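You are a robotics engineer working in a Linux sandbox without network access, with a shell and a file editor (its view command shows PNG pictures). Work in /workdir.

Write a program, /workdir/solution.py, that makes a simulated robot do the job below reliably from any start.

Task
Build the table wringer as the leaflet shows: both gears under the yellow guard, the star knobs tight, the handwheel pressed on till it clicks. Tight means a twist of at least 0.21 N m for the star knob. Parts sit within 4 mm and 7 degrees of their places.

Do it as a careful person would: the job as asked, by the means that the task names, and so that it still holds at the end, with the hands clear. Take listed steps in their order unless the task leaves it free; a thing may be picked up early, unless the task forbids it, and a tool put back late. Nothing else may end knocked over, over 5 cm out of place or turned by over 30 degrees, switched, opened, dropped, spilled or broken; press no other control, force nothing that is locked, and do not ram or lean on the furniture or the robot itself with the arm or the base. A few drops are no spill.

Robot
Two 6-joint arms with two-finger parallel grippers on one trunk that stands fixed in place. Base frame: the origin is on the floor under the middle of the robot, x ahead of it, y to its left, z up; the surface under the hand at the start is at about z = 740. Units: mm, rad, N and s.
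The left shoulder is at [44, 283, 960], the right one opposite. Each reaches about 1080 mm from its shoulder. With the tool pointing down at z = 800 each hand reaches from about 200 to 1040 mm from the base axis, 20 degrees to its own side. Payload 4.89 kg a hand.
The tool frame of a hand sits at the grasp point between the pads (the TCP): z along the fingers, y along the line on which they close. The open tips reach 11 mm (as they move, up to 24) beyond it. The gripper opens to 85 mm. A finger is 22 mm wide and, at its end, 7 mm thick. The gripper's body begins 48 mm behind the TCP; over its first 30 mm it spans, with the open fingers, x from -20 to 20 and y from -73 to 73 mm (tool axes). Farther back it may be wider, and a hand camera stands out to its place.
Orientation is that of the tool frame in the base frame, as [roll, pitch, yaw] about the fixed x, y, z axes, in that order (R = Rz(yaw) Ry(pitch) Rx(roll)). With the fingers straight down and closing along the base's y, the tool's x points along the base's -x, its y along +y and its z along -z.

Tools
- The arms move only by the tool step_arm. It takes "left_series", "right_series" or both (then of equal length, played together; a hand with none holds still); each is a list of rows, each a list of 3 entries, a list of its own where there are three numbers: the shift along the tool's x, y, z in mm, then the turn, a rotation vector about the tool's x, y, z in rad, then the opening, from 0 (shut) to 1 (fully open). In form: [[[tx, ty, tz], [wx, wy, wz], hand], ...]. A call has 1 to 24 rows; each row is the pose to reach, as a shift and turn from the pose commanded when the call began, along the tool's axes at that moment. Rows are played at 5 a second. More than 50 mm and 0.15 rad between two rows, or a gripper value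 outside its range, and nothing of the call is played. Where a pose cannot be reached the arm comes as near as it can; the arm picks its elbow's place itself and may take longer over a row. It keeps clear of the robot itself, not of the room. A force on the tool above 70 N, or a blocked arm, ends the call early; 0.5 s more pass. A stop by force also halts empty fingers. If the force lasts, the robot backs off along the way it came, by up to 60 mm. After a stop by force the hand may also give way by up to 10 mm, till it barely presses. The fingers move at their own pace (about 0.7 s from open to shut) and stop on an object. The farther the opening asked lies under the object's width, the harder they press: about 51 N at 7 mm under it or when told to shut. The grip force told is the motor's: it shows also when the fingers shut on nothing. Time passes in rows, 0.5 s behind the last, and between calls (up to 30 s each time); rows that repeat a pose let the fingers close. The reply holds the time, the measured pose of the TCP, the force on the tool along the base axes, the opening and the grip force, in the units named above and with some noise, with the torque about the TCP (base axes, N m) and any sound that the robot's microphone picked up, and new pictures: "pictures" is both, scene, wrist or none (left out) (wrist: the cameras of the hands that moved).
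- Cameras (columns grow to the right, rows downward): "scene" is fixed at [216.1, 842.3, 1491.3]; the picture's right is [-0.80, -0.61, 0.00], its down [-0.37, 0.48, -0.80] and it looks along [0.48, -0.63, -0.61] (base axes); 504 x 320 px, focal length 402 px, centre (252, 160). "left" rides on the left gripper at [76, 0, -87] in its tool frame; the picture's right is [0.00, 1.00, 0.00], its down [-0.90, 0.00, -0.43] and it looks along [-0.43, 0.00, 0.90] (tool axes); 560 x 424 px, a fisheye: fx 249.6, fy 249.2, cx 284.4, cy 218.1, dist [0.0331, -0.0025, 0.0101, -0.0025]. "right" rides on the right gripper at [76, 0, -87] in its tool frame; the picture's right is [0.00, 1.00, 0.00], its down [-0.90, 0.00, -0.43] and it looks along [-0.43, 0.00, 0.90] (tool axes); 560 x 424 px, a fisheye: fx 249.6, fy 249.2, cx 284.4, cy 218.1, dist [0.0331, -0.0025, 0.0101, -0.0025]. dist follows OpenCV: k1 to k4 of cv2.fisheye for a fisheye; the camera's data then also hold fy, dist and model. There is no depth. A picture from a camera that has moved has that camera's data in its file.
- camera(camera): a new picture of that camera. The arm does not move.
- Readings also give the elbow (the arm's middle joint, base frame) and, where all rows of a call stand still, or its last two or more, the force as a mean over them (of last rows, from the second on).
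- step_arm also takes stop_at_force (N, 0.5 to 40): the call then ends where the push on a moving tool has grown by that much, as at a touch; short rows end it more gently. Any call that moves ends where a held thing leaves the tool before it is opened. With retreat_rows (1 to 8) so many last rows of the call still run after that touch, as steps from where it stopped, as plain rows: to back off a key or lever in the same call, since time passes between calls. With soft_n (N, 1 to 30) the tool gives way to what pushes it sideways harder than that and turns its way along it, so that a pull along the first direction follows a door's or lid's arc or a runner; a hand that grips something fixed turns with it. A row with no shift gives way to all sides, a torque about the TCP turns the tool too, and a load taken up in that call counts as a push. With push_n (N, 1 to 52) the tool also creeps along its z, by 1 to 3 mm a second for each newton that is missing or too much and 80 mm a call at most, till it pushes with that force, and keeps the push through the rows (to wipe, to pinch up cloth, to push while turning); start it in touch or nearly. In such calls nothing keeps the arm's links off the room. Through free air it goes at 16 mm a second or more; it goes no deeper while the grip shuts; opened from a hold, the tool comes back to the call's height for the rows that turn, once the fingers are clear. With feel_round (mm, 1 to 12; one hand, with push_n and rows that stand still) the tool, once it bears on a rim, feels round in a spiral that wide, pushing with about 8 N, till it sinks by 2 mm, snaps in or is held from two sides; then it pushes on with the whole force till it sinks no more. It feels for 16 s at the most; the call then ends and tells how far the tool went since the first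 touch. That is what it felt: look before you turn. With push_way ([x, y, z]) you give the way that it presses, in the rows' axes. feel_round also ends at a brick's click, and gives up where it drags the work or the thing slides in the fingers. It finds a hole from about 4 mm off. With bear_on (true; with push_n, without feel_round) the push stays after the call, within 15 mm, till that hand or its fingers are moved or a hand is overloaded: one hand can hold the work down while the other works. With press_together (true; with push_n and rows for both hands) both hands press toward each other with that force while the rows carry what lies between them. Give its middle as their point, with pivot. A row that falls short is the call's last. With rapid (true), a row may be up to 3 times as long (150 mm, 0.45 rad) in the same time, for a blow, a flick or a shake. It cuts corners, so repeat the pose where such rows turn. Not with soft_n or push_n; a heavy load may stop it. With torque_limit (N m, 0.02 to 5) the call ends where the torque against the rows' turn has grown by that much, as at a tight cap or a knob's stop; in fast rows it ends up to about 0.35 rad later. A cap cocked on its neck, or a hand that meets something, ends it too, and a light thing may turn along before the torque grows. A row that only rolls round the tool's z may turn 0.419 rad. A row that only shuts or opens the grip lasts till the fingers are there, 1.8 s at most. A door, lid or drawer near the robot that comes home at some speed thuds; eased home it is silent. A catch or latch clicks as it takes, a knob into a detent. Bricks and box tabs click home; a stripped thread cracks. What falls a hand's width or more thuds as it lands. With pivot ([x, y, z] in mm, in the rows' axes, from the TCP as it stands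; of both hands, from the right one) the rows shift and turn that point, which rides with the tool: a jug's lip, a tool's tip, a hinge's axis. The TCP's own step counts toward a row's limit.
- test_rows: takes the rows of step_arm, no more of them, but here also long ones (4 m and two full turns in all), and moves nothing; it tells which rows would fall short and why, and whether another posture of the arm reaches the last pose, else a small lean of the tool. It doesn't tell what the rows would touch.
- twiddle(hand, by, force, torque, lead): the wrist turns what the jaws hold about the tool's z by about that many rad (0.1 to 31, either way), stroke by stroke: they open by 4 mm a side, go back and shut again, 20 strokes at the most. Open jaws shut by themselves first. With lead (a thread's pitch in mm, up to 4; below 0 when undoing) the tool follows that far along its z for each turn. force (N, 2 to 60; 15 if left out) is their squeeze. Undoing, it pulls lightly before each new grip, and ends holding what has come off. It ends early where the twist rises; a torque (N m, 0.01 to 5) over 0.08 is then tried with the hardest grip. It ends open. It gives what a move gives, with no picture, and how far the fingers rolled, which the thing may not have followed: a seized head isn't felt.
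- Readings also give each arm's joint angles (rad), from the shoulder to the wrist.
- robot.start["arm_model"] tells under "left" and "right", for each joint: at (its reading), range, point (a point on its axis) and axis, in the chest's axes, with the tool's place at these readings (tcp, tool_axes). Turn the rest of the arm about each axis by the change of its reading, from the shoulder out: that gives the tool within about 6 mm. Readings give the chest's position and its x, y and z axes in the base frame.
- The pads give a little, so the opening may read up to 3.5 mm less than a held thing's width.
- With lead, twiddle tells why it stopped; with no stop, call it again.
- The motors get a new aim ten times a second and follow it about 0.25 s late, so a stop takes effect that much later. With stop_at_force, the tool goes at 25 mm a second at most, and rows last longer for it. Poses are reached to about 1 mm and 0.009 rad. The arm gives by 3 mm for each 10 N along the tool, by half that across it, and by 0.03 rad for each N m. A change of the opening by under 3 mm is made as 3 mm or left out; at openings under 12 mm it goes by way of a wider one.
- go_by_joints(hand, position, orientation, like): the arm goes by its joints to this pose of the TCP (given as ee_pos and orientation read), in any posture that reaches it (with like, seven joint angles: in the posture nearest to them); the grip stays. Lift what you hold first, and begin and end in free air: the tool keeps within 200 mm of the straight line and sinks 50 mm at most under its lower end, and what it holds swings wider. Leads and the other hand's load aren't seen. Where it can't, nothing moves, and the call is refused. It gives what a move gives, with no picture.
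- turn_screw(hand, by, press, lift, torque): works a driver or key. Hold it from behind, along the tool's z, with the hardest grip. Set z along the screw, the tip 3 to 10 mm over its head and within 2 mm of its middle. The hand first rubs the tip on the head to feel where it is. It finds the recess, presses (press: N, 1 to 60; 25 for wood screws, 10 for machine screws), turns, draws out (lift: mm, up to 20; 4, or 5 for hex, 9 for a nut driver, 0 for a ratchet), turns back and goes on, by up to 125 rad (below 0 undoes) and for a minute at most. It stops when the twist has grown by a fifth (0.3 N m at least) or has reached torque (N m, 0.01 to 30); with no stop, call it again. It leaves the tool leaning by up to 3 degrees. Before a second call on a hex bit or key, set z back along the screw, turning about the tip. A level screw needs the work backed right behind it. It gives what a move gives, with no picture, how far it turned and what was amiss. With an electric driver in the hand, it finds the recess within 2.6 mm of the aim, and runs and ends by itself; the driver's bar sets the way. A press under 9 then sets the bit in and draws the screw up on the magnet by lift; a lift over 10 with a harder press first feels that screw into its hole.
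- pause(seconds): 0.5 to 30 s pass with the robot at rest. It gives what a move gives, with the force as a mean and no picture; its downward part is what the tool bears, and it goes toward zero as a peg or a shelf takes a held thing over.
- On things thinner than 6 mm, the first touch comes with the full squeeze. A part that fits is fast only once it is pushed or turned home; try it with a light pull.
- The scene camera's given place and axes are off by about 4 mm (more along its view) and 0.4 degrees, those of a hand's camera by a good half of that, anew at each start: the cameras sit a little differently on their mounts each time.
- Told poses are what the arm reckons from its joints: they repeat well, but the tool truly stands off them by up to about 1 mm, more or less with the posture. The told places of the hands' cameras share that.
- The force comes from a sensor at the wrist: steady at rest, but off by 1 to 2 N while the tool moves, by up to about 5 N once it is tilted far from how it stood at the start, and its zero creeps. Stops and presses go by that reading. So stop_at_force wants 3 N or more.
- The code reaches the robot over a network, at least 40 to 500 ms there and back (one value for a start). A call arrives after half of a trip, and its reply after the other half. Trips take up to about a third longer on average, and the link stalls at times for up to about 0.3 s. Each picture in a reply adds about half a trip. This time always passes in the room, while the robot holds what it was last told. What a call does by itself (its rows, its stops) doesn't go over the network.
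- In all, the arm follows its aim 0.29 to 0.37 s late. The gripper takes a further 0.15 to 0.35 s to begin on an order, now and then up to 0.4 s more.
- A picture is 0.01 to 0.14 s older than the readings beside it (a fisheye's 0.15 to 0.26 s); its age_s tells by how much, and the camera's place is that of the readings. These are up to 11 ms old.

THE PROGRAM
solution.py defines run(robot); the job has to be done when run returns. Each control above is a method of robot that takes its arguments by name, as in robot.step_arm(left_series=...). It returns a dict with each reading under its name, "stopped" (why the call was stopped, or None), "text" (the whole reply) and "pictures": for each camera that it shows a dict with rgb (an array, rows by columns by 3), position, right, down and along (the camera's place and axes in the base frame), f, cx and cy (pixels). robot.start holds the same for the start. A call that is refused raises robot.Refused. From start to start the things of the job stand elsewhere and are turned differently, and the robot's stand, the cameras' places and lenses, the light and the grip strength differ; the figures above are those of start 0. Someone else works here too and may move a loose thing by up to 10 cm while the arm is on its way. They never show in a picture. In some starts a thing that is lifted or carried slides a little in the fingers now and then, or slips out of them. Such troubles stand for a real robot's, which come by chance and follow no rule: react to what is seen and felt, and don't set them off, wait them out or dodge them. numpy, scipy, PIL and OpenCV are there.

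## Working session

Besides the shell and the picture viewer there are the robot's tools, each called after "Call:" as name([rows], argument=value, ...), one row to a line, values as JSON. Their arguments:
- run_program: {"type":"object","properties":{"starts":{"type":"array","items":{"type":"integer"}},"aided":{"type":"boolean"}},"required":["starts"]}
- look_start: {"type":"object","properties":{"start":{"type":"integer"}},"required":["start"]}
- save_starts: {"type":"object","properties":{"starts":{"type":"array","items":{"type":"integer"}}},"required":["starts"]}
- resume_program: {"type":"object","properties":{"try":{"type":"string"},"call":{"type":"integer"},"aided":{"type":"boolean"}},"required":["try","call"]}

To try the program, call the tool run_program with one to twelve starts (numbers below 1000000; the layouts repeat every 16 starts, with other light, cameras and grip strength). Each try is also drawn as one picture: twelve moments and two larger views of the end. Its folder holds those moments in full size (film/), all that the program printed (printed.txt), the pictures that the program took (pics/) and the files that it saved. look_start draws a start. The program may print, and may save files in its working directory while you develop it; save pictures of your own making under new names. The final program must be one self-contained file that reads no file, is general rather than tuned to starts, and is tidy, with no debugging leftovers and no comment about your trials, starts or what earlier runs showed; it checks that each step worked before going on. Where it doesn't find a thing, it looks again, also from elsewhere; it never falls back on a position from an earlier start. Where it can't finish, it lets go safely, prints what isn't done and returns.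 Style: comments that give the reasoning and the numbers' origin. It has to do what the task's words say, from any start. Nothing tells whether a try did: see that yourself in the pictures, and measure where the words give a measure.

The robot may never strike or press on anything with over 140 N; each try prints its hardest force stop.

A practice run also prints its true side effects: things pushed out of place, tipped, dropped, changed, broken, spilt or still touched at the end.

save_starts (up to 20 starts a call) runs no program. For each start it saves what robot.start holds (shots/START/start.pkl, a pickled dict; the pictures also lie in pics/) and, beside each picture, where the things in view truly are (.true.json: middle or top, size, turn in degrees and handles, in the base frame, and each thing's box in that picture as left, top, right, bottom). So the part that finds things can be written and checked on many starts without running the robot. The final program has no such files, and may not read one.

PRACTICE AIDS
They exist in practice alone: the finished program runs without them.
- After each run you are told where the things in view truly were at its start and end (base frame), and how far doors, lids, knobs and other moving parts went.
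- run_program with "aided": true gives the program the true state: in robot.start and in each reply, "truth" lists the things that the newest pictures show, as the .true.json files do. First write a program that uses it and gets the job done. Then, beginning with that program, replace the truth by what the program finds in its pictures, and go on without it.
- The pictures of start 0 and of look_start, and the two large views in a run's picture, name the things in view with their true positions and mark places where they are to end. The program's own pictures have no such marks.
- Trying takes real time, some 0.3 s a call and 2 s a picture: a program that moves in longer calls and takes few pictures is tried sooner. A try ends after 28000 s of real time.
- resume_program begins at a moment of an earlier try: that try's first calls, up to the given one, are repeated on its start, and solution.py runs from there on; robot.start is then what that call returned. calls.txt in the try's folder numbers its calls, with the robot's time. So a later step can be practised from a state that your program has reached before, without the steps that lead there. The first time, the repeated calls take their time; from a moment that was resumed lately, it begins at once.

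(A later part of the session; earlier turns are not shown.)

```bash
cd /workdir/dev; cat fin.py; cat sd.sh; cat tr.py; cat dbg.py
```

```text
# final errors of all parts against their seats, from the last truth that shows them (aided runs)
import sys,glob,pickle,os; sys.path.insert(0,'/workdir')
from solution import *
seats=[(s.kind,s.seat) for s in STEPS+KNOB_STEPS]+[(BOARD,shift(0,s*LEG_Y,LEG_TOP)) for s in BOTH]+[(WHEEL,WHEEL_SEAT)]
A={}
for r in sorted(glob.glob('/workdir/runs/'+sys.argv[1]+'_*')):
    if not os.path.exists(r+'/views.pkl') or 'jobs done 19' not in open(r+'/printed.txt').read(): continue
    V=pickle.load(open(r+'/views.pkl','rb')); last={}
    import re
    m=re.search(r'JOB 15 .* call (\d+)',open(r+'/trace.txt').read()); c0=int(m[1]) if m else 0
    for v in V:
        if v['call']<c0: continue
        F=[t for t in v['truth'] or [] if t['name']=='wringer frame']
        if not F: continue
        F=from_truth(F[0]).pose
        for t in v['truth']:
            k=NAMES.get(t['name'],WHEEL if t['name']=='red handwheel' else None)
            for i,(kk,seat) in enumerate(seats):
                d=carry(inv(F),np.array(t['centre']))-carry(seat,kk.shape.middle)
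                if kk is k and norm(d)<12: last[i]=np.r_[d,t['tilt'],(t['yaw']-yaw_of(F)/DEG+45)%90-45]
    for i in last: A.setdefault(i,[]).append((r[-2:],last[i]))
for i in sorted(A):
    M=np.array([a[1] for a in A[i]]); med=np.median(M,0); dev=norm((M-med)[:,:3]); j=dev.argmax()
    print(f'{seats[i][0].name:13s} n={len(M)} med {med[:4].round(1)} maxdev {dev.max():.1f}@{A[i][j][0]} {(M[j]-med)[:3].round(1)} tilts {sorted(M[:,3].astype(int).tolist())[-4:]} yaw {np.abs(M[:,4]).max():.0f}')
#!/bin/bash
for r in /workdir/runs/$1*; do echo == $(basename $r); grep -E "^JOB|DROP|FREEFIT|SOUGHT|RESULT|TROUBLE|MOVE|PUSH|LOAD|no move" $r/trace.txt | sed -E 's/ MOVE .* (left|right) cost (\S+) from .* to \[([^,]*), ([^,]*), ([^,]*),.*leans (.*) skew.*/  mv \1 \2 ->\3,\4,\5 \6/; s/(FREEFIT|SOUGHT) [a-z ]*( [0-9]| mid)/\1\2/; s/  +/ /g' | cut -c1-150; done
# tr.py run first last : the calls in a range, compactly
import sys,re
a,b=int(sys.argv[2]),int(sys.argv[3]); n=0; w=int(sys.argv[4]) if len(sys.argv)>4 else 250
for l in open(f'/workdir/runs/{sys.argv[1]}/trace.txt'):
    m=re.match(r'  (\d+) t=',l)
    if m: n=int(m[1])
    if a<=n<=b:
        l=l.strip().replace(', ',' ').replace('press_together=True push_n=','PT').replace('stop_at_force=','sf').replace('STOP=stopped in ','STOP ').replace('the force on the tool changed by as much as was asked','force').replace(' the commanded pose','')
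        l=re.sub(r'; now lies.*?( EXTRA|$)',r'\1',l); l=re.sub(r' g=\S+','',l) if len(sys.argv)<6 else l
        print(l[:w])

# ======================= development hooks (not part of the final program)
import pickle,sys,time,traceback
NAMES={'black pressure block':BLACK,'drip pan':PAN,'star knob':KNOB,'red spring':SPRING,'yellow gear guard':GUARD,'blue roller':BLUE,'bronze bearing block':BRONZE,'top bar':BAR,'feed board':BOARD,'cream roller':CREAM,'wringer frame':FRAME}
KINDS={k.name:k for k in list(NAMES.values())+[WHEEL,REST]}
np.set_printoptions(precision=2,suppress=True,linewidth=200)
def from_truth(t):
    k=NAMES[t['name']]; yaw=t['yaw']*DEG-(np.pi/2 if 'roller' in t['name'] else 0)
    P=on_table(*t['centre'][:2],yaw,k.rest); return Part(k,P@shift(-k.shape.middle*[1,1,0]))
def six(T): s=twist(T); return np.r_[s[:3],s[3:]/DEG].round(1).tolist()
ROOM=[]; TR=[None]
def log(*a):
    if TR[0] is None: TR[0]=open('trace.txt','w')
    print(*a,file=TR[0],flush=True)
class Logged:
    def __init__(s,r): s.r=r; s.start=r.start; s.n=0; s.t=0; s.Refused=r.Refused; s.truth=r.start.get('truth')
    def __getattr__(s,k):
        f=getattr(s.r,k)
        def g(**a):
            s.n+=1; o=f(**a); s.t=o.get('t',s.t); s.truth=o.get('truth',s.truth)
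            if k=='camera': return o
            sides=[x for x in('left','right') if x+'_series' in a or a.get('hand')==x]
            opt=' '.join(f'{x[0]}{len(v)}' if 'series' in x else f'{x}={v}' for x,v in a.items() if x!='push_way')
            fr=sys._getframe(1); names=[]
            while fr and len(names)<2:
                if fr.f_code.co_name not in('play_together','play','line','both','press','w'): names.append(fr.f_code.co_name)
                fr=fr.f_back
            extra={x:v for x,v in o.items() if not x.startswith(('left_','right_','left joint','right joint','chest','pictures','truth','text','stopped','taken')) and x!='t'}
            log(f"  {s.n} t={s.t} {'<'.join(names)} {opt} "+' '.join(f"p={o[x+'_ee_pos']} f={o[x+'_contact_force']} o={o[x+'_opening']} g={o[x+'_gripper_force']}"+(f" m={o[x+'_moment']}" if {'tighten','thread_roller','slide_in'}&set(names) else '') for x in sides)+(f" STOP={str(o.get('stopped'))[:150]}" if o.get('stopped') else '')+(f' EXTRA={extra}' if extra else ''))
            return o
        return g
VIEWLOG=[]
_look=Arm.look
def look(arm):
    v=_look(arm); v.call=arm.robot.n
    VIEWLOG.append(dict(call=v.call,truth=arm.robot.truth,side=arm.side,tool=v.tool,opening=v.opening,mount=arm.mount,load=arm.load.kind.name if arm.load else None,in_hand=arm.in_hand,lost=[bool(t.hints) for t in ROOM[0].things if isinstance(t,Part)] if ROOM else [],things=[(t.kind.name,t.pose) for t in ROOM[0].things if isinstance(t,Part)] if ROOM else []))
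    pickle.dump(VIEWLOG,open('views.pkl','wb')); return v
Arm.look=look
_fit=fit
def fit(shape,pose,views,*a,**k):
    P,f=_fit(shape,pose,views,*a,**k); who=sys._getframe(1).f_code.co_name
    if who not in('<genexpr>','<listcomp>','best_fit','free_fit','sits','vote') and ROOM:
        log(f" FIT {who} {[x.name for x in KINDS.values() if x.shape is shape][0]} {[v.call for v in views]} {f:.2f} d={six(inv(pose)@P)}")
    return P,f
def wrap(cls,name,after):
    f=getattr(cls,name)
    def w(s,*a,**k):
        r=f(s,*a,**k); after(s,r,*a); return r
    setattr(cls,name,w)
def _move(s,m,*a):
    with np.errstate(all='ignore'): T=m.goal@m.tool; log(f" MOVE {m.part.kind.name} {m.arm.side} cost {m.cost:.1f} from {six(m.part.pose)} to {six(m.goal)} leans {np.degrees(np.arccos(-(m.part.pose@m.tool)[2,2])):.0f} {np.degrees(np.arccos(-T[2,2])):.0f} skew {norm(m.grip.skew)/DEG:.0f}")
_grasp=Hands.grasp
def grasp(s,m,*a): _move(s,m); return _grasp(s,m,*a)
Hands.grasp=grasp
_push=Hands.push
def push(s,m): log(f" PUSH {m.part.kind.name} {m.arm.side} cost {m.cost:.2f} from {m.part.middle.round()} by {(m.goal-m.part.pose)[:3,3].round()} lean {np.degrees(np.arccos(-(m.part.pose@m.tool)[2,2])):.0f}"); return _push(s,m)
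Hands.push=push
_print=print
def print(*a,**k):
    if len(a)>1 and isinstance(a[1],Exception) and not isinstance(a[1],Trouble): log('TROUBLE EXC',repr(a[1])[:200]); log(traceback.format_exc())
    _print(*a,**k)
wrap(Bench,'find',lambda s,r,k,v:log(f' FOUND {k.name} {six(r)} views {len(v)}'))
wrap(Builder,'station',lambda s,r,*a:log(f' STATION {six(s.frame.pose)} -> {six(r[0])} clear {[p.kind.name for p in r[1]]}'))
wrap(Builder,'slide_in',lambda s,r,arm,place,*a:log(f' SLIDE {arm.load.kind.name} {r} {six(inv(s.frame.pose@place)@arm.load.pose)}'))
def _seat(s,r,part,*a):
    for t in s.robot.truth or []:
        if NAMES.get(t['name'],WHEEL if t['name']=='red handwheel' else None) is part.kind and norm(t['centre']-part.middle)<60: log(f" TRUTH {t['name']} {carry(inv(s.frame.pose),np.array(t['centre']))-carry(part.seat,part.shape.middle)} tilt {t['tilt']}")
wrap(Builder,'check_seat',_seat)
def truth_of(s,part):
    T=[t for t in s.robot.truth or [] if NAMES.get(t['name'],WHEEL if t['name']=='red handwheel' else None) is part.kind]
    return T
def _sought(s,r,part,*a):
    r=part.pose
    m=carry(r,part.shape.middle); T=sorted(truth_of(s,part),key=lambda t:norm(t['centre']-m))[:1]
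    log(f" SOUGHT {part.kind.name} mid {m.round(1)} up {r[2,:3].round(2)} tilt {np.degrees(np.arccos(np.clip(r[2,2],-1,1))):.0f} | "+' '.join(f"err {(m-t['centre']).round(1)} tilt {t['tilt']}" for t in T))
wrap(Bench,'seek',_sought)
_ff=free_fit
def free_fit(kind,g,v,k):
    t0=time.process_time(); r=_ff(kind,g,v,k); log(f" FREEFIT {kind.name} {len(g)} guesses {[x.call for x in v]} {r[1]:.2f} at {carry(r[0],kind.shape.middle).round()} up {r[0][2,:3].round(2)} {time.process_time()-t0:.0f}s"); return r
wrap(Builder,'sits',lambda s,r,p,v:log(f' SITS {p.kind.name} {r}'))
_sr=Bench.sight_rest
def sight_rest(s,v):
    P=s.rest.pose; _sr(s,v); log(' REST',six(inv(P)@s.rest.pose))
Bench.sight_rest=sight_rest
_sl=Bench.sight_load
def sight_load(s,arm,v):
    P=arm.load.pose; _sl(s,arm,v); d=six(inv(P)@arm.load.pose)
    if max(map(abs,d))>2.5: log(' LOAD moved',d)
Bench.sight_load=sight_load
class _P(pickle.Pickler):
    def persistent_id(s,o):
        if isinstance(o,type) and globals().get(o.__name__) is o: return 'c'+o.__name__
        if isinstance(o,Kind): return 'k'+o.name
        if isinstance(o,Logged): return 'robot'
        for k in KINDS.values():
            if o is k.shape: return 's'+k.name
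def checkpoint(room):
    room.tried.clear()
    with open(f'state{room.robot.n}.pkl','wb') as f: _P(f).dump(room)
def restore(robot,run,n,now=None):
    robot=Logged(robot); robot.n=now or n
    class U(pickle.Unpickler):
        def persistent_load(s,i): return robot if i=='robot' else globals()[i[1:]] if i[0]=='c' else KINDS[i[1:]] if i[0]=='k' else KINDS[i[1:]].shape
    room=U(open(f'/workdir/runs/{run}/state{n}.pkl','rb')).load(); ROOM.append(room); room.tried=collections.Counter()
    if now:
        for a in room.arms: a.read(robot.start); a.asked=a.opening
    for t in room.things:
        if not hasattr(t.shape,'radius'): t.shape.radius=norm(t.shape.size)/2
        if t is room.rest: t.shape=ROLLER_REST
        if isinstance(t,Part):
            if not hasattr(t,'missed_at'): t.missed_at=[]
            t.colour=t.kind.colour
            if not hasattr(t,'laid_out'): t.laid_out=t.taken_from
    return room
_init=Trouble.__init__
def _tinit(s,*a): _init(s,*a); log('TROUBLE',*a)
Trouble.__init__=_tinit
RESUME=None; LAST=99
def run(robot):
    if RESUME: b=restore(robot,*RESUME)
    else: b=Builder(Logged(robot)); b.done=0; ROOM.append(b)
    jobs=b.jobs(); t0=time.process_time()
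    while b.done<min(LAST,len(jobs)):
        log('JOB',b.done,jobs[b.done][0],'call',b.robot.n,'t',b.robot.t,'cpu',round(time.process_time()-t0)); checkpoint(b)
        if not b.attempt(jobs[b.done][1]): print('Not done:',jobs[b.done][0],'call',b.robot.n); break
        b.done+=1
    b.attempt(b.free_hands); print('jobs done',b.done,'of',len(jobs))
```

```bash
cd /workdir/dev; grep -E "^JOB|TRUTH|SLIDE|TROUBLE|SOUGHT" ../runs/042_start92/trace.txt | cut -c1-170; echo; cat ../runs/042_start92/printed.txt; ls ../runs/042_start92 | head -20
```

```text
JOB 0 finding the parts call 0 t 0 cpu 0
JOB 1 placing the frame call 38 t 91.2 cpu 32
JOB 2 bronze block call 62 t 158.6 cpu 43
 SLIDE bronze block True [-0.6, -0.8, -0.0, -0.2, 0.1, 0.3]
 TRUTH bronze bearing block [ 1.09  0.54 -0.06] tilt 0
JOB 3 bronze block call 77 t 188.3 cpu 45
 SLIDE bronze block True [0.4, -0.7, -2.0, 0.1, -0.2, -0.0]
 TRUTH bronze bearing block [ 1.45  1.01 -0.11] tilt 0
JOB 4 drip pan call 91 t 212.5 cpu 46
 SLIDE drip pan True [-1.1, -0.6, 1.1, -0.1, 0.6, 0.3]
 TRUTH drip pan [1.06 0.72 0.15] tilt 0
JOB 5 cream roller call 113 t 266.2 cpu 53
 SLIDE cream roller True [0.5, 0.2, 1.0, -0.0, 0.3, -0.1]
 TRUTH cream roller [-0.38  0.52  0.86] tilt 91
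JOB 6 blue roller call 132 t 301.8 cpu 55
 SLIDE blue roller True [-0.3, 0.0, 0.7, -0.2, 0.2, 0.1]
 TRUTH blue roller [ 0.23 -0.4   0.84] tilt 91
JOB 7 black block call 148 t 326.9 cpu 56
 SLIDE black block True [-0.0, -0.8, -2.3, 0.3, 0.2, -0.1]
 TRUTH black pressure block [0.85 1.19 1.6 ] tilt 3
JOB 8 black block call 163 t 353.1 cpu 58
 SLIDE black block True [-0.1, -0.2, -1.5, 0.1, -0.2, 0.1]
 TRUTH black pressure block [ 0.15  1.38 -0.28] tilt 3
JOB 9 spring call 179 t 382.0 cpu 59
 SLIDE spring True [0.7, 0.3, 1.5, -0.2, -0.0, -0.4]
 TRUTH red spring [0.06 1.36 2.1 ] tilt 3
JOB 10 spring call 194 t 410.2 cpu 62
 SLIDE spring True [0.0, -0.0, -0.7, 0.1, 0.1, -0.4]
 TRUTH red spring [ 0.18 -0.36  0.1 ] tilt 1
JOB 11 guard call 210 t 443.6 cpu 65
 SLIDE guard True [-0.1, 0.5, -0.0, 0.1, -0.0, -0.1]
 TRUTH yellow gear guard [ 0.72  0.4  -0.57] tilt 0
JOB 12 top bar call 225 t 472.8 cpu 65
 SLIDE top bar True [-1.1, 0.2, 1.0, 0.1, 0.2, 0.1]
 TRUTH top bar [ 1.23 -0.66  0.06] tilt 0
JOB 13 star knob call 240 t 503.1 cpu 68
 SLIDE star knob True [0.4, -1.1, 0.3, -0.2, 0.1, -0.3]
JOB 14 star knob call 312 t 682.8 cpu 70
 SLIDE star knob True [0.2, -0.0, -0.1, 0.2, 0.1, -0.1]
JOB 15 far feed board call 382 t 849.8 cpu 72
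 TRUTH feed board [ 0.44 -0.86  0.04] tilt 0
JOB 16 near feed board call 420 t 923.9 cpu 81
 TRUTH feed board [ 0.55 -0.57  0.02] tilt 0
JOB 17 handwheel call 458 t 991.7 cpu 90
TROUBLE the handwheel slipped out of the hand
 SOUGHT handwheel mid [ 848.1 -392.   753.4] up [-0.9   0.43 -0.07] tilt 94 | err [ 0.1  0.  -0.6] tilt 155
 SLIDE handwheel True [0.3, 0.2, -0.6, 0.8, -1.4, -0.4]
 TRUTH red handwheel [ 6.92 -2.9  -6.1 ] tilt 102
JOB 18 pressing the handwheel on call 512 t 1158.8 cpu 138

Trouble: the handwheel slipped out of the hand
jobs done 19 of 19
calls.txt
film
film.png
pics
printed.txt
solution.py
state0.pkl
state113.pkl
state132.pkl
state148.pkl
state163.pkl
state179.pkl
state194.pkl
state210.pkl
state225.pkl
state240.pkl
state312.pkl
state38.pkl
state382.pkl
state420.pkl
```

```bash
cd /workdir/dev; cat src/85_build.py
```

```text
# ---------------------------------------------------------------- the job

# A part that is lowered into the frame: its seat there, from how high over that it comes, from
# how far in front it comes to that height, and how far it may slide down its slot by itself.
Step = collections.namedtuple("Step", "kind seat rise door drops", defaults=(0, (0,)))
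STEPS = ([Step(BRONZE, shift(s * POST_X, 0, SILL), 148, drops=(0, 3, 20, 35, 50, 66)) for s in BOTH]
         + [Step(PAN, shift(0, 0, BASE_TOP), 90, 120),  # in over the legs, between the posts
            Step(CREAM, shift(0, 0, 65), 135), Step(BLUE, shift(0, 0, 101), 100)]
         + [Step(BLACK, shift(s * POST_X, 0, 109), 75, drops=(0, 3, 5)) for s in BOTH]
         + [Step(SPRING, shift(s * POST_X, 0, 129), 55) for s in BOTH]
         + [Step(GUARD, shift(-141, 0, 38), 105),
            Step(BAR, shift(0, 0, POST_TOP), 40, 70)])  # from in front, since it hides the studs
KNOB_STEPS = [Step(KNOB, shift(s * POST_X, -s * STUD_Y, 162), 30) for s in BOTH]
PAN_PLAY = 13.0  # from an end of the seated pan to the post
WHEEL_SEAT = shift(149.5, 0, 65)  # against its catch; the click takes it 1.5 mm farther
WHEEL_SEATS = np.array([WHEEL_SEAT @ turn(angle * DEG * X) for angle in range(0, 360, 10)])

STROKE = 120 * DEG  # of the hand round a stud
PITCH, THREAD = 1.0, 5.5  # the knob goes down 1 mm a turn, and so far in all
TWIST = 0.36  # N m; 0.21 is asked for, and the wrist's reading is good to about 0.05
OVER_KNOBS, OVER_PINS = 205.0, 110.0  # heights at which the far and the near board are carried


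def pinches(end, far):
    """Poses, in a board's frame, of a hand whose shut fingertips press on one end; and prices.

    A hand that grips a board has no room beside the rollers.  Leaning outward, these pass the
    posts.  They reach farther leaning back toward the robot, and farther still swung round
    toward it, but then only the near corner of the tips touches.
    """
    poses, prices = [], []
    turns = [(0, 0), (7, 0), (12, 0), (17, 0)] + [(0, 10), (7, 10), (0, 20), (7, 20)] * far
    for out, (back, swing) in itertools.product(np.array([62, 56, 50, 42, 35]) * DEG, np.array(turns) * DEG):
        along = np.array([-end * np.sin(out), 0, -np.cos(out)])
        pose = shift(-along * tip_reach(0) - 7 * np.array([-end * np.cos(out), 0, np.sin(out)]))
        pose[:3, :3] = np.c_[-Y, np.cross(along, -Y), along]
        lean = about(-11 * Y * (swing > 0), turn(-end * swing * Z) @ turn(back * X))
        poses.append(shift(end * 96.5, 8 if far else -8, 4.5) @ lean @ pose)
        prices.append(abs(out - 50 * DEG) + 2 * back + swing + 0.5 * (swing > 0))
    return np.array(poses), np.array(prices)


def poke(point, end):
    """Poses of a hand whose shut fingertips press along the frame's x on a point at one end."""
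    tip = shift(-10, 0, -tip_reach(0))  # leaning, it is their upper edge that touches
    return np.array([shift(point) @ turn((1 - end) * np.pi / 2 * Z) @ turn(roll * DEG * X)
                     @ turn((180 + 58) * DEG * Y) @ tip for roll in (0, -20, 20, -40, 40)])


def square(frame):
    """A frame's pose, or that turned half round: with +x to the robot's right and +y away from it."""
    return frame if frame[1, 0] < 0 else frame @ turn(np.pi * Z)


class Builder(Hands):
    """The steps of the leaflet."""

    # ---- the frame

    def awkwardness(self, frames):
        """For poses of the frame, how hard the steps at the edge of the arms' reach would be."""
        bare, total = Thing(FRAME.shape, np.eye(4)), 0
        needs = [(step.kind, step.seat @ step.kind.copies, step.rise)
                 for step in STEPS + KNOB_STEPS if step.kind in (PAN, BLUE, GUARD, BAR, KNOB)]
        for kind, seats, rise in needs + [(WHEEL, WHEEL_SEATS, 0)]:
            lying, least = np.vstack([part.pose @ kind.copies for part in self.loose(kind)]), 9
            for grip, arm in itertools.product(kind.holds, self.arms):
                tools = seats @ grip.pose
                tools = tools[bare.gaps(carry_balls(tools, hand_balls(round(grip.opening)))).min(1) > 1]
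                if grip.fits and len(tools):
                    taking = min(3, effort(arm, lying[None] @ grip.pose).min())  # 3 for a stopover
                    leaving = effort(arm, frames[None, :, None] @ shift(rise * Z) @ tools).min(1)
                    least = np.minimum(least, grip.cost + taking + leaving)
            total = total + least
        seat = inv(self.frame.pose) @ square(self.frame.pose) @ shift(0, LEG_Y, LEG_TOP)
        way = seat @ way_through((OVER_KNOBS - LEG_TOP) * Z)
        built = [bare] + [Thing(step.kind.shape, step.seat) for step in STEPS + KNOB_STEPS]
        for arm in self.arms:  # the far board, with 10 mm to spare
            holds, prices = pinches(arm.sense, True)
            prices += [nearness(np.array([thing.gaps(carry_balls(way @ hold, hand_balls(0))) for thing in built]))
                       for hold in holds]
            tools = frames[None, :, None] @ way[-1] @ shift(10 * Y) @ holds
            total += (effort(arm, tools) + prices).min(1, initial=9)
        return total

    def station(self, stuck):
        """Where the frame is best built up, and the loose parts, none of the stuck, in the way of that."""
        now = self.frame.pose
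        straight = yaw_of(now) - yaw_of(square(now)) - np.pi / 2
        poses = np.array([now] + [on_table(x, y, yaw) for x in np.arange(760, 960, 10)
                                  for y in np.arange(-150, 200, 25) for yaw in (straight, yaw_of(now))])
        costs = self.awkwardness(poses) + norm(poses[:, :3, 3] - now[:3, 3]) / 300
        costs[1:] += 1  # for the trouble of moving it at all
        others, best = self.besides(self.frame), (np.inf, now, [])
        gaps_now = np.array([self.frame.gaps(thing.balls).min() for thing in others])
        movable = np.array([thing in self.loose() and not thing.kind.rest and thing not in stuck for thing in others])
        at_rollers = carry_balls(np.array([roller.pose @ CREAM.holds[0].pose for roller in self.loose(CREAM) + self.loose(BLUE)]),
                                 hand_balls(round(CREAM.holds[0].opening)))  # room for the hand that takes them
        for i in np.argsort(costs):
            if costs[i] >= best[0]:
                break
            swept = [Thing(FRAME.shape, pose) for pose in between(now, poses[i], 30)]
            gaps = np.array([min(frame.gaps(thing.balls).min() for frame in swept) for thing in others])
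            met = gaps < np.minimum(gaps_now - 1, np.where(movable, 15, 5))
            cost = costs[i] + met.sum() + min(3, nearness(swept[-1].gaps(at_rollers)))
            if np.all(movable[met]) and cost < best[0]:
                best = cost, poses[i] if i else now, list(itertools.compress(others, met))
        return best[1:]

    def post_grip(self, arm, frames):
        """The tool's best pose, in the frame, for holding the post on an arm's side while it moves."""
        upright, options = inv(self.frame.pose) @ square(self.frame.pose), []
        # By the near cheek of the post's slot; leaning so far, the palm stays in front of it.
        for grip in grips(X, (arm.sense * POST_X, -15, 110), POST_WIDTH, 0, (40, 50, 60)):
            tool = upright @ grip.pose
            tools = np.vstack([frames @ tool, frames[[0, -1]] @ tool @ shift(-60 * Z)])
            if effort(arm, tools) < np.inf:
                gaps = self.gaps(arm, arm.joints(tools), POST_WIDTH + 20, [self.frame], alone=True)
                options.append((grip.cost + effort(arm, tools) + nearness(gaps), tool))
        cost, tool = min(options, key=lambda option: option[0], default=(np.inf, None))
        if cost == np.inf:
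            raise Trouble("the hands cannot get at the frame's posts")
        return tool

    def make_way(self):
        """Chooses a place for the frame and moves the parts that lie in its way there."""
        stuck = []
        goal, in_the_way = self.station(stuck)
        while in_the_way:
            part = max(in_the_way, key=lambda part: norm(part.shape.size))  # room is scarce
            swept = [Thing(FRAME.shape, pose) for pose in between(self.frame.pose, goal, 30)]
            move = self.move_aside(part, swept)
            if move:
                self.shuffle(move)
                in_the_way.remove(part)
            else:
                stuck.append(part)
                goal, in_the_way = self.station(stuck)
        return goal

    def drag_frame(self, goal):
        """Slides the bare frame by its two posts."""
        frames = np.vstack([[self.frame.pose], between(self.frame.pose, goal, 30)])
        holds, wide = [self.post_grip(arm, frames) for arm in self.arms], POST_WIDTH + 20
        for arm in self.arms:
            if norm(arm.pose[:3, 3] - self.frame.middle) > 250:
                self.park(arm)
        for arm, hold in zip(self.arms, holds):
            arm.asked = wide
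            self.travel(arm, self.frame.pose @ hold @ shift(-60 * Z))
        self.sight_frame([arm.look() for arm in self.arms])
        start = on_table(*self.frame.pose[:2, 3], yaw_of(self.frame.pose))
        try:
            if not self.both([between(arm.pose, start @ hold, count=4) for arm, hold in zip(self.arms, holds)],
                             wide, stop_at_force=12):
                raise Trouble("the fingers met something at the frame's posts")
            self.both([[arm.pose] for arm in self.arms], 0)
            if not all(arm.holds() for arm in self.arms):
                raise Trouble("the fingers missed the frame's posts")
            lead = shift(4 * unit(goal[:3, 3] - start[:3, 3]))  # arms and pads give that much
            self.both([between(start, lead @ goal, 10, 0.03) @ hold for hold in holds], 0)
            reached = np.mean([arm.pose @ inv(hold) for arm, hold in zip(self.arms, holds)], 0)
            self.place_frame(on_table(*reached[:2, 3], yaw_of(reached)))
        finally:
            self.both([[arm.pose] for arm in self.arms], wide)
            self.both([between(arm.pose, arm.pose @ shift(-60 * Z), count=3) for arm in self.arms], wide)
        self.sight_frame([arm.look() for arm in self.arms])

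    def bring_frame(self):
        """Brings the frame to where all its seats are within reach."""
        goal = self.make_way()
        for leeway in 6, 6, 15:
            if norm(self.frame.pose[:2, 3] - goal[:2, 3]) < leeway:
                return
            self.drag_frame(goal)
        raise Trouble("the frame does not slide along")

    # ---- parts that go in from above

    def bring_over(self, arm, place, offset):
        """Carries a part to an offset from its place in the frame, and measures both there."""
        self.travel(arm, shift(offset) @ self.frame.pose @ place @ inv(arm.in_hand))
        view = arm.look()
        self.sight_load(arm, view)
        self.sight_frame([view])

    def thread_roller(self, arm, tool):
        """Gets a roller's collars between the posts; gives the tool's pose at the seat, corrected.

        They have less play than the arm has error.  One that lands on a post would tip the roller
        in the fingers, at 0.8 N m; so it goes only 5 mm too far, and the torque tells which end bears.
        """
        along, across = self.frame.pose[:3, :2].T
        rise = TABLE + POST_TOP - (tool @ arm.in_hand)[2, 3]
        for _ in range(8):
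            arm.line(shift((rise + 9) * Z) @ tool)
            zero = arm.moment
            arm.line(shift(rise * Z) @ tool, 5)
            torque = (arm.moment - zero) @ across
            if abs(torque) < 0.3:
                break
            tool = shift(0.7 * np.sign(torque) * along) @ tool
        return tool

    def slide_in(self, arm, place, offset, slack):
        """Moves a part from an offset straight to its place; says whether it got within the slack."""
        goal, way = self.frame.pose @ place, -offset / norm(offset)
        tool = goal @ inv(arm.in_hand)

        def to_go():
            return (goal[:3, 3] - arm.load.pose[:3, 3]) @ way

        arm.line(shift(offset) @ tool)
        arm.line(shift(offset + 6 * way) @ tool)  # after a short move the tool stands truest
        if arm.load.kind in (CREAM, BLUE):
            tool = self.thread_roller(arm, tool)
        arm.line(shift(1.5 * way) @ tool, 10, stop_at_force=10)
        for _ in range(4):  # it bears on a rim or rubs: feel for the way in, then go on straight
            before = to_go()
            if before < slack:
                break
            arm.push(way, 10, 2, feel_round=4)
            if to_go() > before - 1.5:
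                break
            if to_go() > slack:
                arm.line(shift((to_go() + 1.5) * way) @ arm.pose, 10, stop_at_force=10)
        if to_go() < slack and norm(np.cross(goal[:3, 3] - arm.load.pose[:3, 3], way)) < 5:
            return True
        arm.line(shift(-way * (norm(offset) - to_go())) @ arm.pose, 10)
        return False

    def gauge_pan(self, arm, place):
        """The pan's ends mirror too much to be seen well, so a touch on a post tells where they are."""
        over, along = self.frame.pose @ place, self.frame.pose[:3, 0]
        tool = over @ inv(arm.in_hand)
        arm.line(tool)
        arm.line(shift(5 * along) @ tool)
        if arm.line(shift(21 * along) @ tool, 0.8, stop_at_force=3):
            arm.line(tool)
            raise Trouble("the drip pan did not meet the post")
        error = PAN_PLAY - (arm.pose - tool)[:3, 3] @ along
        arm.in_hand = inv(tool) @ shift(error * along) @ over

    def enter(self, arm, place, offset, door=0 * Z, slack=2.5):
        """Brings a held part to its place in the frame, measuring anew whenever it does not go in."""
        for _ in range(3):
            self.bring_over(arm, place, offset + door)
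            if arm.load.kind is PAN:
                self.gauge_pan(arm, shift(offset) @ place)
            if self.slide_in(arm, place, offset, slack):
                return
            arm.line(shift(door) @ arm.pose)
        raise Trouble(f"the {arm.load.kind.name} does not go in")

    def sits(self, part, views):
        """Whether pictures show a part where it should be, rather than jammed higher up or gone."""
        fits = [fit(part.shape, shift(up * Z) @ part.pose, views, [1.5, 1.5, 2, 0.02, 0.02, 0.02],
                    (5, 3, 2, 1.5), self.besides(part)) for up in (0, 7, 14)]
        pose, found = fits[0]
        return (found > max(ABSENT, fits[1][1] - 0.1, fits[2][1] - 0.1)
                and norm(carry(pose, part.shape.middle) - part.middle) < 4)

    def check_seat(self, part, seat, views):
        """Sees that a part which was let go sits on its seat, and counts it as built in."""
        part.pose = self.frame.pose @ seat
        if not self.sits(part, views):
            views = self.look_closer(part.middle + part.shape.size * Z / 2)
            self.sight_frame(views)
            part.pose = self.frame.pose @ seat
            if not self.sits(part, views):
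< truncated lines 273-303 >
...m)
        self.check_seat(move.part, seat, [move.arm.look()])

    # ---- the star knobs

    def fit_knob(self, step):
        """Sets a knob on its stud and screws it down; a further try goes on with the screwing."""
        seat = self.frame.pose @ step.seat
        knob = next((thing for thing in self.things if getattr(thing, "kind", None) is KNOB
                     and thing.seat is not None and norm(thing.pose[:3, 3] - seat[:3, 3]) < 10), None)
        strokes = [about(seat[:3, 3], turn(-angle * Z)) for angle in np.linspace(0, STROKE, 5)]
        way = np.vstack([way_through(step.rise * Z), strokes])
        if knob:
            move = self.choose([knob], seat @ KNOB.copies, 0, way, KNOB.fitting)
            if not move:
                raise Trouble("no hand gets at the star knob")
            arm, tool = move.arm, shift(3 * Z) @ move.goal @ move.tool
            arm.asked = move.grip.opening
            self.travel(arm, arm.behind(tool))
            arm.line(tool, stop_at_force=10)
        else:
            move = self.fetch(KNOB, seat @ KNOB.copies, 0, way)
            arm, knob = move.arm, move.part
            place = inv(self.frame.pose) @ move.goal
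            self.enter(arm, shift(THREAD * Z) @ place, (step.rise - THREAD) * Z)
            arm.push(-Z, 6)  # so that the thread takes
            arm.load, knob.seat, knob.hints = None, place, []
        try:
            self.tighten(arm, knob.pose[:3, 3])
        finally:
            self.let_go(arm)
            self.place_frame(self.frame.pose)

    def tighten(self, arm, axis):
        """Screws a knob down by strokes round its stud; unlike the wrist's roll, they allow a leaning hand."""
        first = aim = arm.pose
        turned, running = 0.0, []

        def tool(angle):
            sunk = min(THREAD, turned * PITCH / (2 * np.pi))
            return shift(-sunk * Z) @ about(axis, turn(-angle * Z)) @ first

        def torque():
            return arm.moment[2] + np.cross((arm.pose[:3, 3] - axis) / 1000, arm.force)[2]

        def stroke(opening, angles):
            """Gripping, the hand is held off its aim; so the rows count from that, unless it was stopped."""
            nonlocal aim
            arm.asked, poses = opening, [tool(angle) for angle in angles]
            aim = poses[-1] if arm.play(poses, origin=aim, rapid=True) else arm.pose

        def swing_back():
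            angle = yaw_of(first @ inv(aim))
            stroke(KNOB_WIDTH + 10, np.linspace(angle, 0, 7))

        for _ in range(32):  # 18 strokes bring it down
            stroke(KNOB_WIDTH - 2, [*np.linspace(0, STROKE, 7), STROKE])  # so light a grip slips before harm is done
            turned += STROKE
            running.append(torque())
            swing_back()
            if running[-1] > np.median(running) + 0.13 or len(running) > 21:
                stroke(KNOB_WIDTH + 10, [0] * 3)
                zero = torque()
                stroke(0, [0])
                for angle in np.arange(1, 17) * 0.025:
                    stroke(0, [angle] * 3)
                    if torque() - zero >= TWIST:
                        return
                swing_back()
        raise Trouble("the star knob does not get tight")

    # ---- the feed boards

    def pinch_for(self, arm, spots, seat, far):
        """For poses of a board, the best way for an arm to pinch it there and at its seat, and the cost."""
        def cost(pose, hold, height):
            tools = np.vstack([way_through(height * Z), way_through(20 * (arm.sense * pose[:3, 0] + Z))]) @ pose @ hold
            if effort(arm, tools) == np.inf:
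                return np.inf
            return effort(arm, tools) + nearness(self.gaps(arm, arm.joints(tools), 0, self.loose(BOARD), alone=True))

        holds, prices = pinches(arm.sense, far)
        prices += [cost(seat, hold, (OVER_KNOBS if far else OVER_PINS) - LEG_TOP) for hold in holds]
        costs = np.array([[price + cost(spot, hold, 60) if price < np.inf else price
                           for hold, price in zip(holds, prices)] for spot in spots])
        return holds[costs.argmin(1)], costs.min(1)

    def lay_on_rest(self, seat, far):
        """Brings a board to the rollers' rest, now empty, where both hands get at its ends."""
        rest = square(self.rest.pose)
        for board in self.loose(BOARD):  # an earlier try may have left one there
            x, y, z = carry(inv(rest), board.pose[:3, 3])
            if (abs(x) < 30 and abs(y) < 45 and abs(z - RIB_TOP) < 3 and board.pose[2, 2] > 0.998
                    and all(self.pinch_for(arm, [square(board.pose)], seat, far)[1] < np.inf for arm in self.arms)):
                return board
        # A board lies firmly on two neighbouring ribs of each rail; these pairs are 32.5 mm apart.
        spots = np.array([rest @ shift(0, (a + b) / 2, RIB_TOP) @ turn(np.arctan2(b - a, 138) * Z) @ shift(along * X)
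                          for a, b in itertools.product((-32.5, 0, 32.5), repeat=2) for along in (-22, 0, 22)])
        prices = (norm(spots[:, :3, 3] - rest[:3, 3]) / 100
                  + sum(self.pinch_for(arm, spots, seat, far)[1] for arm in self.arms))
        move = self.fetch(BOARD, (spots[:, None] @ BOARD.copies).reshape(-1, 4, 4), np.repeat(prices, 2), UP)
        self.set_down(move.arm, move.goal)
        return move.part

    def fit_board(self, far):
        seat = square(self.frame.pose) @ shift(0, LEG_Y if far else -LEG_Y, LEG_TOP)
        if self.fell_into_place(BOARD, inv(self.frame.pose) @ seat @ BOARD.copies):
            return
        board = self.lay_on_rest(seat, far)
        board.pose = square(board.pose)
        board.hints = [board.pose, seat]
        holds = [self.pinch_for(arm, [board.pose], seat, far)[0][0] for arm in self.arms]
        seat, height = inv(self.frame.pose) @ seat, OVER_KNOBS if far else OVER_PINS
        for arm, hold in sorted(zip(self.arms, holds), key=lambda pair: pair[0].pose[2, 3]):
            arm.asked = 0
            self.travel(arm, board.pose @ shift(arm.sense * 20, 0, 20) @ hold)
        board.pose, found = fit(board.shape, board.pose, [arm.look() for arm in self.arms],
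                                [3, 3, 1, 0.002, 0.002, 0.03], (8, 6, 4, 3, 2, 1.5), self.besides(board))
        if found < LIKELY:
            raise Trouble("the feed board is not where it was put")
        pair = Pair(self, board, holds)
        try:
            pair.close()
            pair.carry(self.frame.pose @ seat @ shift(0, 2 if far else -2, 32), height)
            pair.thread(seat)
        except Trouble:
            pair.put_back(height)
            raise
        finally:
            pair.open()
        self.check_seat(board, seat, [arm.look() for arm in self.arms])
        for arm in self.arms:
            self.park(arm)

    # ---- the handwheel

    def hang_wheel(self):
        """Slides the wheel onto its shaft; turned by 50 degrees or so, the hand clears the post."""
        out = self.frame.pose[:3, 0]
        if self.fell_into_place(WHEEL, WHEEL_SEATS):
            return
        move = self.fetch(WHEEL, self.frame.pose @ WHEEL_SEATS, 0, way_through(45 * out))
        place = inv(self.frame.pose) @ move.goal
        move.part.hints.append(move.goal)
        for arm in self.arms:
            arm.clicks = 0
        self.enter(move.arm, place, 28 * out, 17 * out, slack=4)
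        self.let_go(move.arm)
        self.check_seat(move.part, place, [move.arm.look()])

    def touch(self, arm, point, end):
        """Brings an arm's shut fingertips, along the frame's x, against a point at one end of it."""
        out = end * self.frame.pose[:3, 0]
        tools = shift(12 * out) @ self.frame.pose @ poke(point, end)
        _, tool = self.access(arm, None, Grip(np.eye(4)), tools, 0, way_through(30 * out))
        if tool is None:
            raise Trouble("the hands cannot get at both ends of the frame")
        arm.asked = 0
        self.travel(arm, shift(30 * out) @ tool)
        arm.line(tool)
        if arm.line(shift(-18 * out) @ tool, 4, stop_at_force=5):
            arm.line(shift(30 * out) @ tool)
            raise Trouble("the fingertips did not meet the wringer")

    def press_wheel(self):
        """One hand backs the frame, which would slide at about 40 N; the other presses on the hub."""
        out = self.frame.pose[:3, 0]
        backing, pressing = self.arms if out[1] < 0 else self.arms[::-1]
        if any(arm.clicks for arm in self.arms):
            return
        self.park(backing)
        self.touch(pressing, carry(WHEEL_SEAT, 6.7 * X), 1)
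        try:
            self.touch(backing, (-157.5, 0, 32), -1)
            for force in (16, 23, 30, 37, 44, 51):
                pressing.push(-out, force)
                if pressing.clicks:
                    return
            raise Trouble("the handwheel does not click")
        finally:
            for arm, end in (pressing, 1), (backing, -1):
                arm.line(shift(40 * end * out) @ arm.pose)

    # ---- all of it

    def attempt(self, job):
        """Does one step.  After a mishap it frees the hands, looks over the table and tries again."""
        self.tried.clear()
        for number in range(6):
            try:
                if number:
                    self.free_hands()
                    if self.area:
                        self.recheck()
                job()
                return True
            except Exception as trouble:  # a refused call too; whatever it was, the hands are freed next
                print("Trouble:", trouble)
        return False

    def jobs(self):
        return ([("finding the parts", self.survey), ("placing the frame", self.bring_frame)]
                + [(step.kind.name, functools.partial(self.insert, step)) for step in STEPS]
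                + [(step.kind.name, functools.partial(self.fit_knob, step)) for step in KNOB_STEPS]
                + [("far feed board", functools.partial(self.fit_board, True)),
                   ("near feed board", functools.partial(self.fit_board, False)),
                   ("handwheel", self.hang_wheel), ("pressing the handwheel on", self.press_wheel)])


class Pair:
    """Both hands, with a board between their shut fingertips."""

    def __init__(self, bench, board, holds):
        self.bench, self.arms, self.board = bench, bench.arms, board
        self.start, self.holds = board.pose, holds
        self.in_hands = [inv(hold) for hold in holds]
        self.holes = [arm.sense * LEG_X * X for arm in self.arms]

    def points(self):
        """Where the board's two holes are, each by the reckoning of the arm next to it."""
        return np.array([carry(arm.pose @ in_hand, hole)
                         for arm, in_hand, hole in zip(self.arms, self.in_hands, self.holes)])

    def pressing(self):
        left, right = self.points()
        return norm(right - left) > 2 * LEG_X - 10 and all(
            arm.sense * arm.force @ unit(right - left) > 3 for arm in self.arms)

    def press(self, ways):
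        self.bench.both(ways, 0, press_together=True, push_n=18)

    def close(self):
        self.bench.both([between(arm.pose, self.start @ shift(arm.sense * 6 * X) @ hold, count=3)
                         for arm, hold in zip(self.arms, self.holds)], 0)
        for _ in range(2):  # a call closes the hands by some 7 mm each
            self.press([[arm.pose] * 2 for arm in self.arms])
        if not self.pressing():
            raise Trouble("the hands did not meet the feed board")
        excess = norm(np.subtract(*self.points())) - 2 * LEG_X  # of the fingertips' model over the truth
        self.in_hands = [in_hand @ shift(-arm.sense * excess / 2 * X) for arm, in_hand in zip(self.arms, self.in_hands)]

    def move(self, targets, step=12.0):
        """Takes the two holes to two points, with the hands moving as one body."""
        now = self.points()
        start = shift(now.mean(0))
        end = shift(targets.mean(0)) @ turn(np.cross(unit(now[1] - now[0]), unit(targets[1] - targets[0])))
        count = len(between(start, end, step, 0.04))
        way = np.array([start @ untwist(twist(inv(start) @ end) * share)  # eased, or one hand runs ahead
                        for share in np.sin(np.arange(1, count + 1) / count * np.pi / 2) ** 2])
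        self.press([np.vstack([way, [end]]) @ inv(start) @ arm.pose for arm in self.arms])
        self.board.pose = self.arms[0].pose @ self.in_hands[0]
        if not self.pressing():
            raise Trouble("the feed board fell from between the hands")

    def carry(self, goal, height):
        """Up to a height over the table, across, and down to a pose."""
        targets = carry(goal, np.array(self.holes))
        for points in self.points(), targets:
            self.move(np.c_[points[:, :2], [TABLE + height] * 2])
            self.sight()
        self.move(targets)

    def sight(self):
        """Measures, for each hand, how the board lies before it; gives the pictures."""
        views, others = [arm.look() for arm in self.arms], self.bench.besides(self.board)
        for i, (arm, view) in enumerate(zip(self.arms, views)):
            guess = arm.pose @ self.in_hands[i]
            pose, found = fit(self.board.shape, guess, [view], [1.5, 1.5, 1.5, 0.05, 0.02, 0.02],
                              (6, 4, 3, 2, 1.5), others, axes=guess @ shift(arm.sense * 90, 0, 4))
            if found >= PRESENT:
                self.in_hands[i], self.board.pose = inv(arm.pose) @ pose, pose
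        return views

    def thread(self, seat):
        """Lowers the board over the pins of its two legs."""
        for nudge in (0, 0), (0, 1.5), (0, -1.5), (1.5, 0), (-1.5, 0):
            pins = []
            for view, hole in zip(self.sight(), self.holes):
                self.bench.sight_frame([view])
                pins.append(carry(self.bench.frame.pose @ seat, hole + [*nudge, 0]))
            pins = np.array(pins)
            self.move(pins + 16 * Z)
            self.move(pins + 14 * Z)  # the pins stand 11 mm high
            before = [arm.force[2] for arm in self.arms]
            self.move(pins + 7 * Z, 3)
            if all(arm.force[2] - zero < 4 for arm, zero in zip(self.arms, before)):
                self.move(pins - Z, 3)
                return
            self.move(pins + 32 * Z)
        raise Trouble("the feed board does not go over its pins")

    def put_back(self, height):
        if self.pressing():
            self.carry(self.start, height)
        self.board.pose = self.start

    def open(self):
        left, right = self.points()
        self.bench.both([between(arm.pose, shift(18 * (arm.sense * unit(right - left) + Z)) @ arm.pose, count=3)
                         for arm in self.arms], 0)


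def run(robot):
    builder = Builder(robot)
    jobs = builder.jobs()
    while jobs and builder.attempt(jobs[0][1]):
        print("Done:", jobs.pop(0)[0])
    builder.attempt(builder.free_hands)
    if jobs:
        print("Not done:", ", ".join(name for name, _ in jobs))
```

```bash
cd /workdir/dev; sed -n 268,308p src/85_build.py; grep -n -A14 "^BRONZE_\|^BEARING\|^def bearing\|^def roller\|^def block" src/20_shapes.py | head -90
```

```text
        if not self.sits(part, views):
            views = self.look_closer(part.middle + part.shape.size * Z / 2)
            self.sight_frame(views)
            part.pose = self.frame.pose @ seat
            if not self.sits(part, views):
                part.hints = [part.pose]
                raise Trouble(f"the {part.kind.name} does not sit on its seat")
        part.seat, part.hints = seat, []

    def fell_into_place(self, kind, seats):
        """Whether a part that slipped has landed on one of some seats; if so it counts as built in."""
        for part, seat in itertools.product(self.loose(kind), seats):
            off = twist(inv(self.frame.pose @ seat) @ part.pose)
            if norm(off[:3]) < 3 and norm(off[3:] * (1 - kind.spins)) < 5 * DEG:
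                part.seat = seat
                return True
        return False

    def insert(self, step):
        if self.fell_into_place(step.kind, step.seat @ step.kind.copies):
            return
        drops = np.repeat(step.drops, len(step.kind.copies))
        goals = np.array([shift(drop * Z) @ self.frame.pose @ step.seat @ copy
                          for drop in step.drops for copy in step.kind.copies])
        door = -step.door * square(self.frame.pose)[:3, 1]
        ways = np.repeat(way_through(step.rise * Z, step.rise * Z + door)[:, None], len(goals), 1)
        ways[..., 2, 3] = np.maximum(0, ways[..., 2, 3] - drops)
        move = self.fetch(step.kind, goals, drops / 40, ways)
        place = inv(self.frame.pose) @ move.goal
        drop = carry(place - step.seat, step.kind.shape.middle)[2]
        seat = shift(-drop * Z) @ place
        move.part.hints.append(self.frame.pose @ seat)
        self.enter(move.arm, place, (step.rise - drop) * Z, door)
        if step.kind is BLACK:  # at the inner end of its 2 mm of play it would sit askew on the roller's collar
            move.arm.line(shift(2 * step.seat[0, 3] / POST_X * self.frame.pose[:3, 0]) @ move.arm.pose, 1)
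        self.let_go(move.arm)
        self.check_seat(move.part, seat, [move.arm.look()])

    # ---- the star knobs

    def fit_knob(self, step):
183:def roller_shape(shaft):
184-    """Along x, about its axis: body, collars, journals, neck, the wheel's shaft, and the gear."""
185-    steps = [(14.3, span(107.3)), (12.4, span(122)), (4.5, (-133.5, -122))]
186-    steps += [(7.5, (122, 133)), (4.3, (133, 150))] * shaft
187-    return Shape([rod(18, span(100), axis="x"), rod(17.4, (-145, -133.5), axis="x").painted("bronze")]
188-                 + [rod(radius, ends, axis="x").painted("steel") for radius, ends in steps])
189-
190-
191-def guard_shape():
192-    """Open below and toward +x."""
193-    return Shape([box((-12, -10), span(26), (0, 87)), box(span(12), span(26), (87, 89))]
194-                 + [box((-10, 12), span(1, s * 25), (0, 87)) for s in BOTH])
195-
196-
197-def pan_shape():
```

```bash
cd /workdir/dev; ./sd.sh 042_start101 | tail -40
```

```text
 mv left 0.2 ->898.8,100.1,841.1 7 7
JOB 7 black block call 218 t 452.4 cpu 77
 mv left 1.5 ->903.1,215.1,853.9 30 30
JOB 8 black block call 233 t 481.3 cpu 80
 mv right 1.6 ->894.6,-14.3,854.2 20 20
JOB 9 spring call 249 t 512.5 cpu 81
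 mv left 1.6 ->902.0,214.9,869.1 10 10
JOB 10 spring call 264 t 538.9 cpu 84
 mv left 2.3 ->894.3,-13.9,868.8 20 20
JOB 11 guard call 278 t 560.5 cpu 85
 mv left 0.6 ->903.9,241.5,777.9 20 20
JOB 12 top bar call 293 t 591.4 cpu 86
 mv left 1.1 ->898.5,100.4,890.0 20 20
JOB 13 star knob call 307 t 618.9 cpu 89
 mv left 2.0 ->924.6,214.4,902.0 10 10
JOB 14 star knob call 374 t 773.6 cpu 91
 mv left 2.6 ->872.2,-13.1,902.0 20 20
JOB 15 far feed board call 430 t 917.2 cpu 94
 mv right 5.3 ->734.2,4.5,753.5 10 10
JOB 16 near feed board call 469 t 992.4 cpu 102
 mv right 2.1 ->734.2,4.5,753.5 10 10
TROUBLE the feed board fell from between the hands
 FREEFIT 59 guesses [508, 510, 513] 0.84 at [803. 61. 758.] up [-0. 0. 1.] 16s
 SOUGHT mid [803.4 61.2 758.5] up [-0. 0. 1.] tilt 0 | err [0.4 0.2 0.5] tilt 0
 mv right 8.0 ->883.2,-124.7,740.0 20 20
 mv right 2.8 ->727.2,3.8,753.5 20 20
TROUBLE the feed board fell from between the hands
 FREEFIT 64 guesses [564, 567, 570] 0.84 at [803. 65. 758.] up [-0. 0. 1.] 18s
 SOUGHT mid [803. 65.5 758.2] up [-0. 0. 1.] tilt 0 | err [ 1. -0.5 0.2] tilt 0
 PUSH feed board left cost -0.37 from [803. 65. 758.] by [-97. 40. 0.] lean 40
 FREEFIT 65 guesses [577, 579, 582] 0.78 at [707. 91. 758.] up [-0.13 -0.01 0.99] 17s
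 SOUGHT mid [706.8 90.9 757.8] up [-0.13 -0.01 0.99] tilt 8 | err [-0.2 -0.1 -0.2] tilt 8
 mv left 1.7 ->729.2,4.8,753.5 28 20
TROUBLE the feed board fell from between the hands
 FREEFIT 53 guesses [621, 623, 626] 0.87 at [791. 74. 753.] up [ 0.04 -0.18 0.98] 13s
 SOUGHT mid [791.2 74. 752.6] up [ 0.04 -0.18 0.98] tilt 11 | err [ 0.2 0. -0.4] tilt 11
 mv left 3.1 ->696.2,3.0,753.5 20 20
JOB 17 handwheel call 665 t 1489.5 cpu 240
 mv right 1.6 ->893.3,-50.1,805.0 0 50
JOB 18 pressing the handwheel on call 679 t 1512.1 cpu 243
```

```bash
cd /workdir/dev; python tr.py 042_start101 484 506 330; echo; python tr.py 042_start101 545 562 330
```

```text
484 t=1026.7 travel<fit_board l13 p=[750.7 139.5 792.6] f=[-1.8 1.3 -2.6] o=0.0
FIT fit_board feed board [485 486] 0.92 d=[0.4 0.7 0.5 -0.0 -0.0 0.2]
487 t=1028.8 close<fit_board l3 r3 p=[749.2 125.4 774.6] f=[-2.1 1.1 -2.6] o=0.0 p=[705.0 -115.4 774.4] f=[0.3 0.3 4.0] o=0.0
488 t=1030.0 close<fit_board l2 r2 PT18 p=[748.5 120.4 774.7] f=[-0.4 11.6 -2.6] o=0.0 p=[705.9 -109.2 774.5] f=[-1.4 -10.0 4.5] o=0.0
489 t=1031.2 close<fit_board l2 r2 PT18 p=[748.7 119.8 775.1] f=[1.0 18.0 -2.7] o=0.0 p=[706.5 -108.5 774.8] f=[-3.2 -15.5 4.5] o=0.0
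490 t=1033.8 move<carry l9 r9 PT18 p=[748.3 120.0 870.2] f=[1.6 19.6 -3.4] o=0.0 p=[706.8 -107.8 869.8] f=[-2.7 -18.1 3.1] o=0.0
FIT sight feed board [491] 0.93 d=[0.6 -0.1 0.2 -0.1 -0.5 -0.4]
FIT sight feed board [492] 0.87 d=[0.4 0.6 1.6 -0.1 1.2 0.0]
493 t=1038.0 move<carry l13 r13 PT18 p=[828.8 198.1 869.8] f=[-1.8 1.9 -2.5] o=0.0 p=[821.1 5.1 872.9] f=[0.2 0.7 3.5] o=0.0
TROUBLE the feed board fell from between the hands
494 t=1039.4 open<fit_board l3 r3 p=[828.9 216.5 887.2] f=[-2.1 1.2 -3.0] o=0.0 p=[821.0 -13.3 891.4] f=[-0.1 0.8 2.9] o=0.0
495 t=1042.7 travel<park l12 p=[518.7 499.5 1039.1] f=[0.1 1.2 -0.9] o=0.0
496 t=1046.7 travel<park r16 p=[518.3 -498.7 1039.2] f=[0.0 1.0 0.8] o=0.0
497 t=1049.4 travel<views_from l8 p=[830.3 480.3 1029.3] f=[0.2 1.5 -0.5] o=85.2
499 t=1052.4 travel<views_from l9 p=[790.3 169.7 1029.3] f=[-0.2 1.7 -0.8] o=85.2
501 t=1055.7 travel<park l11 p=[519.3 500.1 1040.4] f=[-0.7 1.3 -0.8] o=85.2
502 t=1058.3 travel<views_from r8 p=[829.4 -479.0 1028.1] f=[-0.3 0.5 0.7] o=85.2
504 t=1061.4 travel<views_from r9 p=[790.4 -170.0 1030.9] f=[0.1 0.5 0.0] o=85.2
REST [2.0 -6.7 0.0 0.0 -0.0 -1.8]
506 t=1068.3 travel<park r11 p=[518.7 -499.2 1038.9] f=[0.1 0.8 1.1] o=85.2

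545 t=1169.2 close<fit_board l2 r2 PT18 p=[744.9 120.3 775.4] f=[1.7 18.9 -2.7] o=0.0 p=[697.2 -106.7 775.2] f=[-4.0 -17.6 4.8] o=0.0
546 t=1171.8 move<carry l9 r9 PT18 p=[745.1 120.8 871.0] f=[1.8 18.6 -3.6] o=0.0 p=[697.7 -106.6 871.2] f=[-3.8 -16.4 2.2] o=0.0
FIT sight feed board [547] 0.96 d=[0.4 0.2 1.5 -0.4 -1.2 -0.3]
FIT sight feed board [548] 0.85 d=[0.0 -0.5 0.5 -0.4 0.9 0.3]
549 t=1175.8 move<carry l13 r13 PT18 p=[827.4 198.0 869.4] f=[-2.3 1.5 -2.6] o=0.0 p=[820.1 5.1 871.9] f=[0.1 0.1 3.2] o=0.0
TROUBLE the feed board fell from between the hands
550 t=1177.4 open<fit_board l3 r3 p=[828.1 216.0 887.4] f=[-1.9 0.8 -3.0] o=0.0 p=[819.5 -12.9 890.4] f=[0.4 1.4 3.5] o=0.0
551 t=1180.5 travel<park l11 p=[519.4 498.6 1038.2] f=[0.3 1.0 -0.9] o=0.0
552 t=1184.5 travel<park r16 p=[521.3 -501.8 1038.3] f=[0.8 0.5 0.9] o=0.0
553 t=1187.0 travel<views_from l8 p=[829.3 478.8 1030.3] f=[-0.5 1.2 -1.0] o=85.2
555 t=1189.9 travel<views_from l9 p=[789.2 170.9 1028.3] f=[-0.1 2.2 -1.0] o=85.2
557 t=1193.3 travel<park l11 p=[518.7 499.0 1039.5] f=[0.1 1.8 -0.5] o=85.2
558 t=1196.7 travel<views_from r8 p=[829.4 -480.6 1029.8] f=[0.0 0.7 1.5] o=84.9
560 t=1199.6 travel<views_from r9 p=[791.8 -170.1 1029.0] f=[0.0 0.3 1.1] o=84.9
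REST [-1.4 1.7 0.0 0.0 -0.0 -0.5]
562 t=1207.2 travel<park r11 p=[521.2 -499.6 1039.4] f=[0.1 1.3 1.1] o=84.9
```

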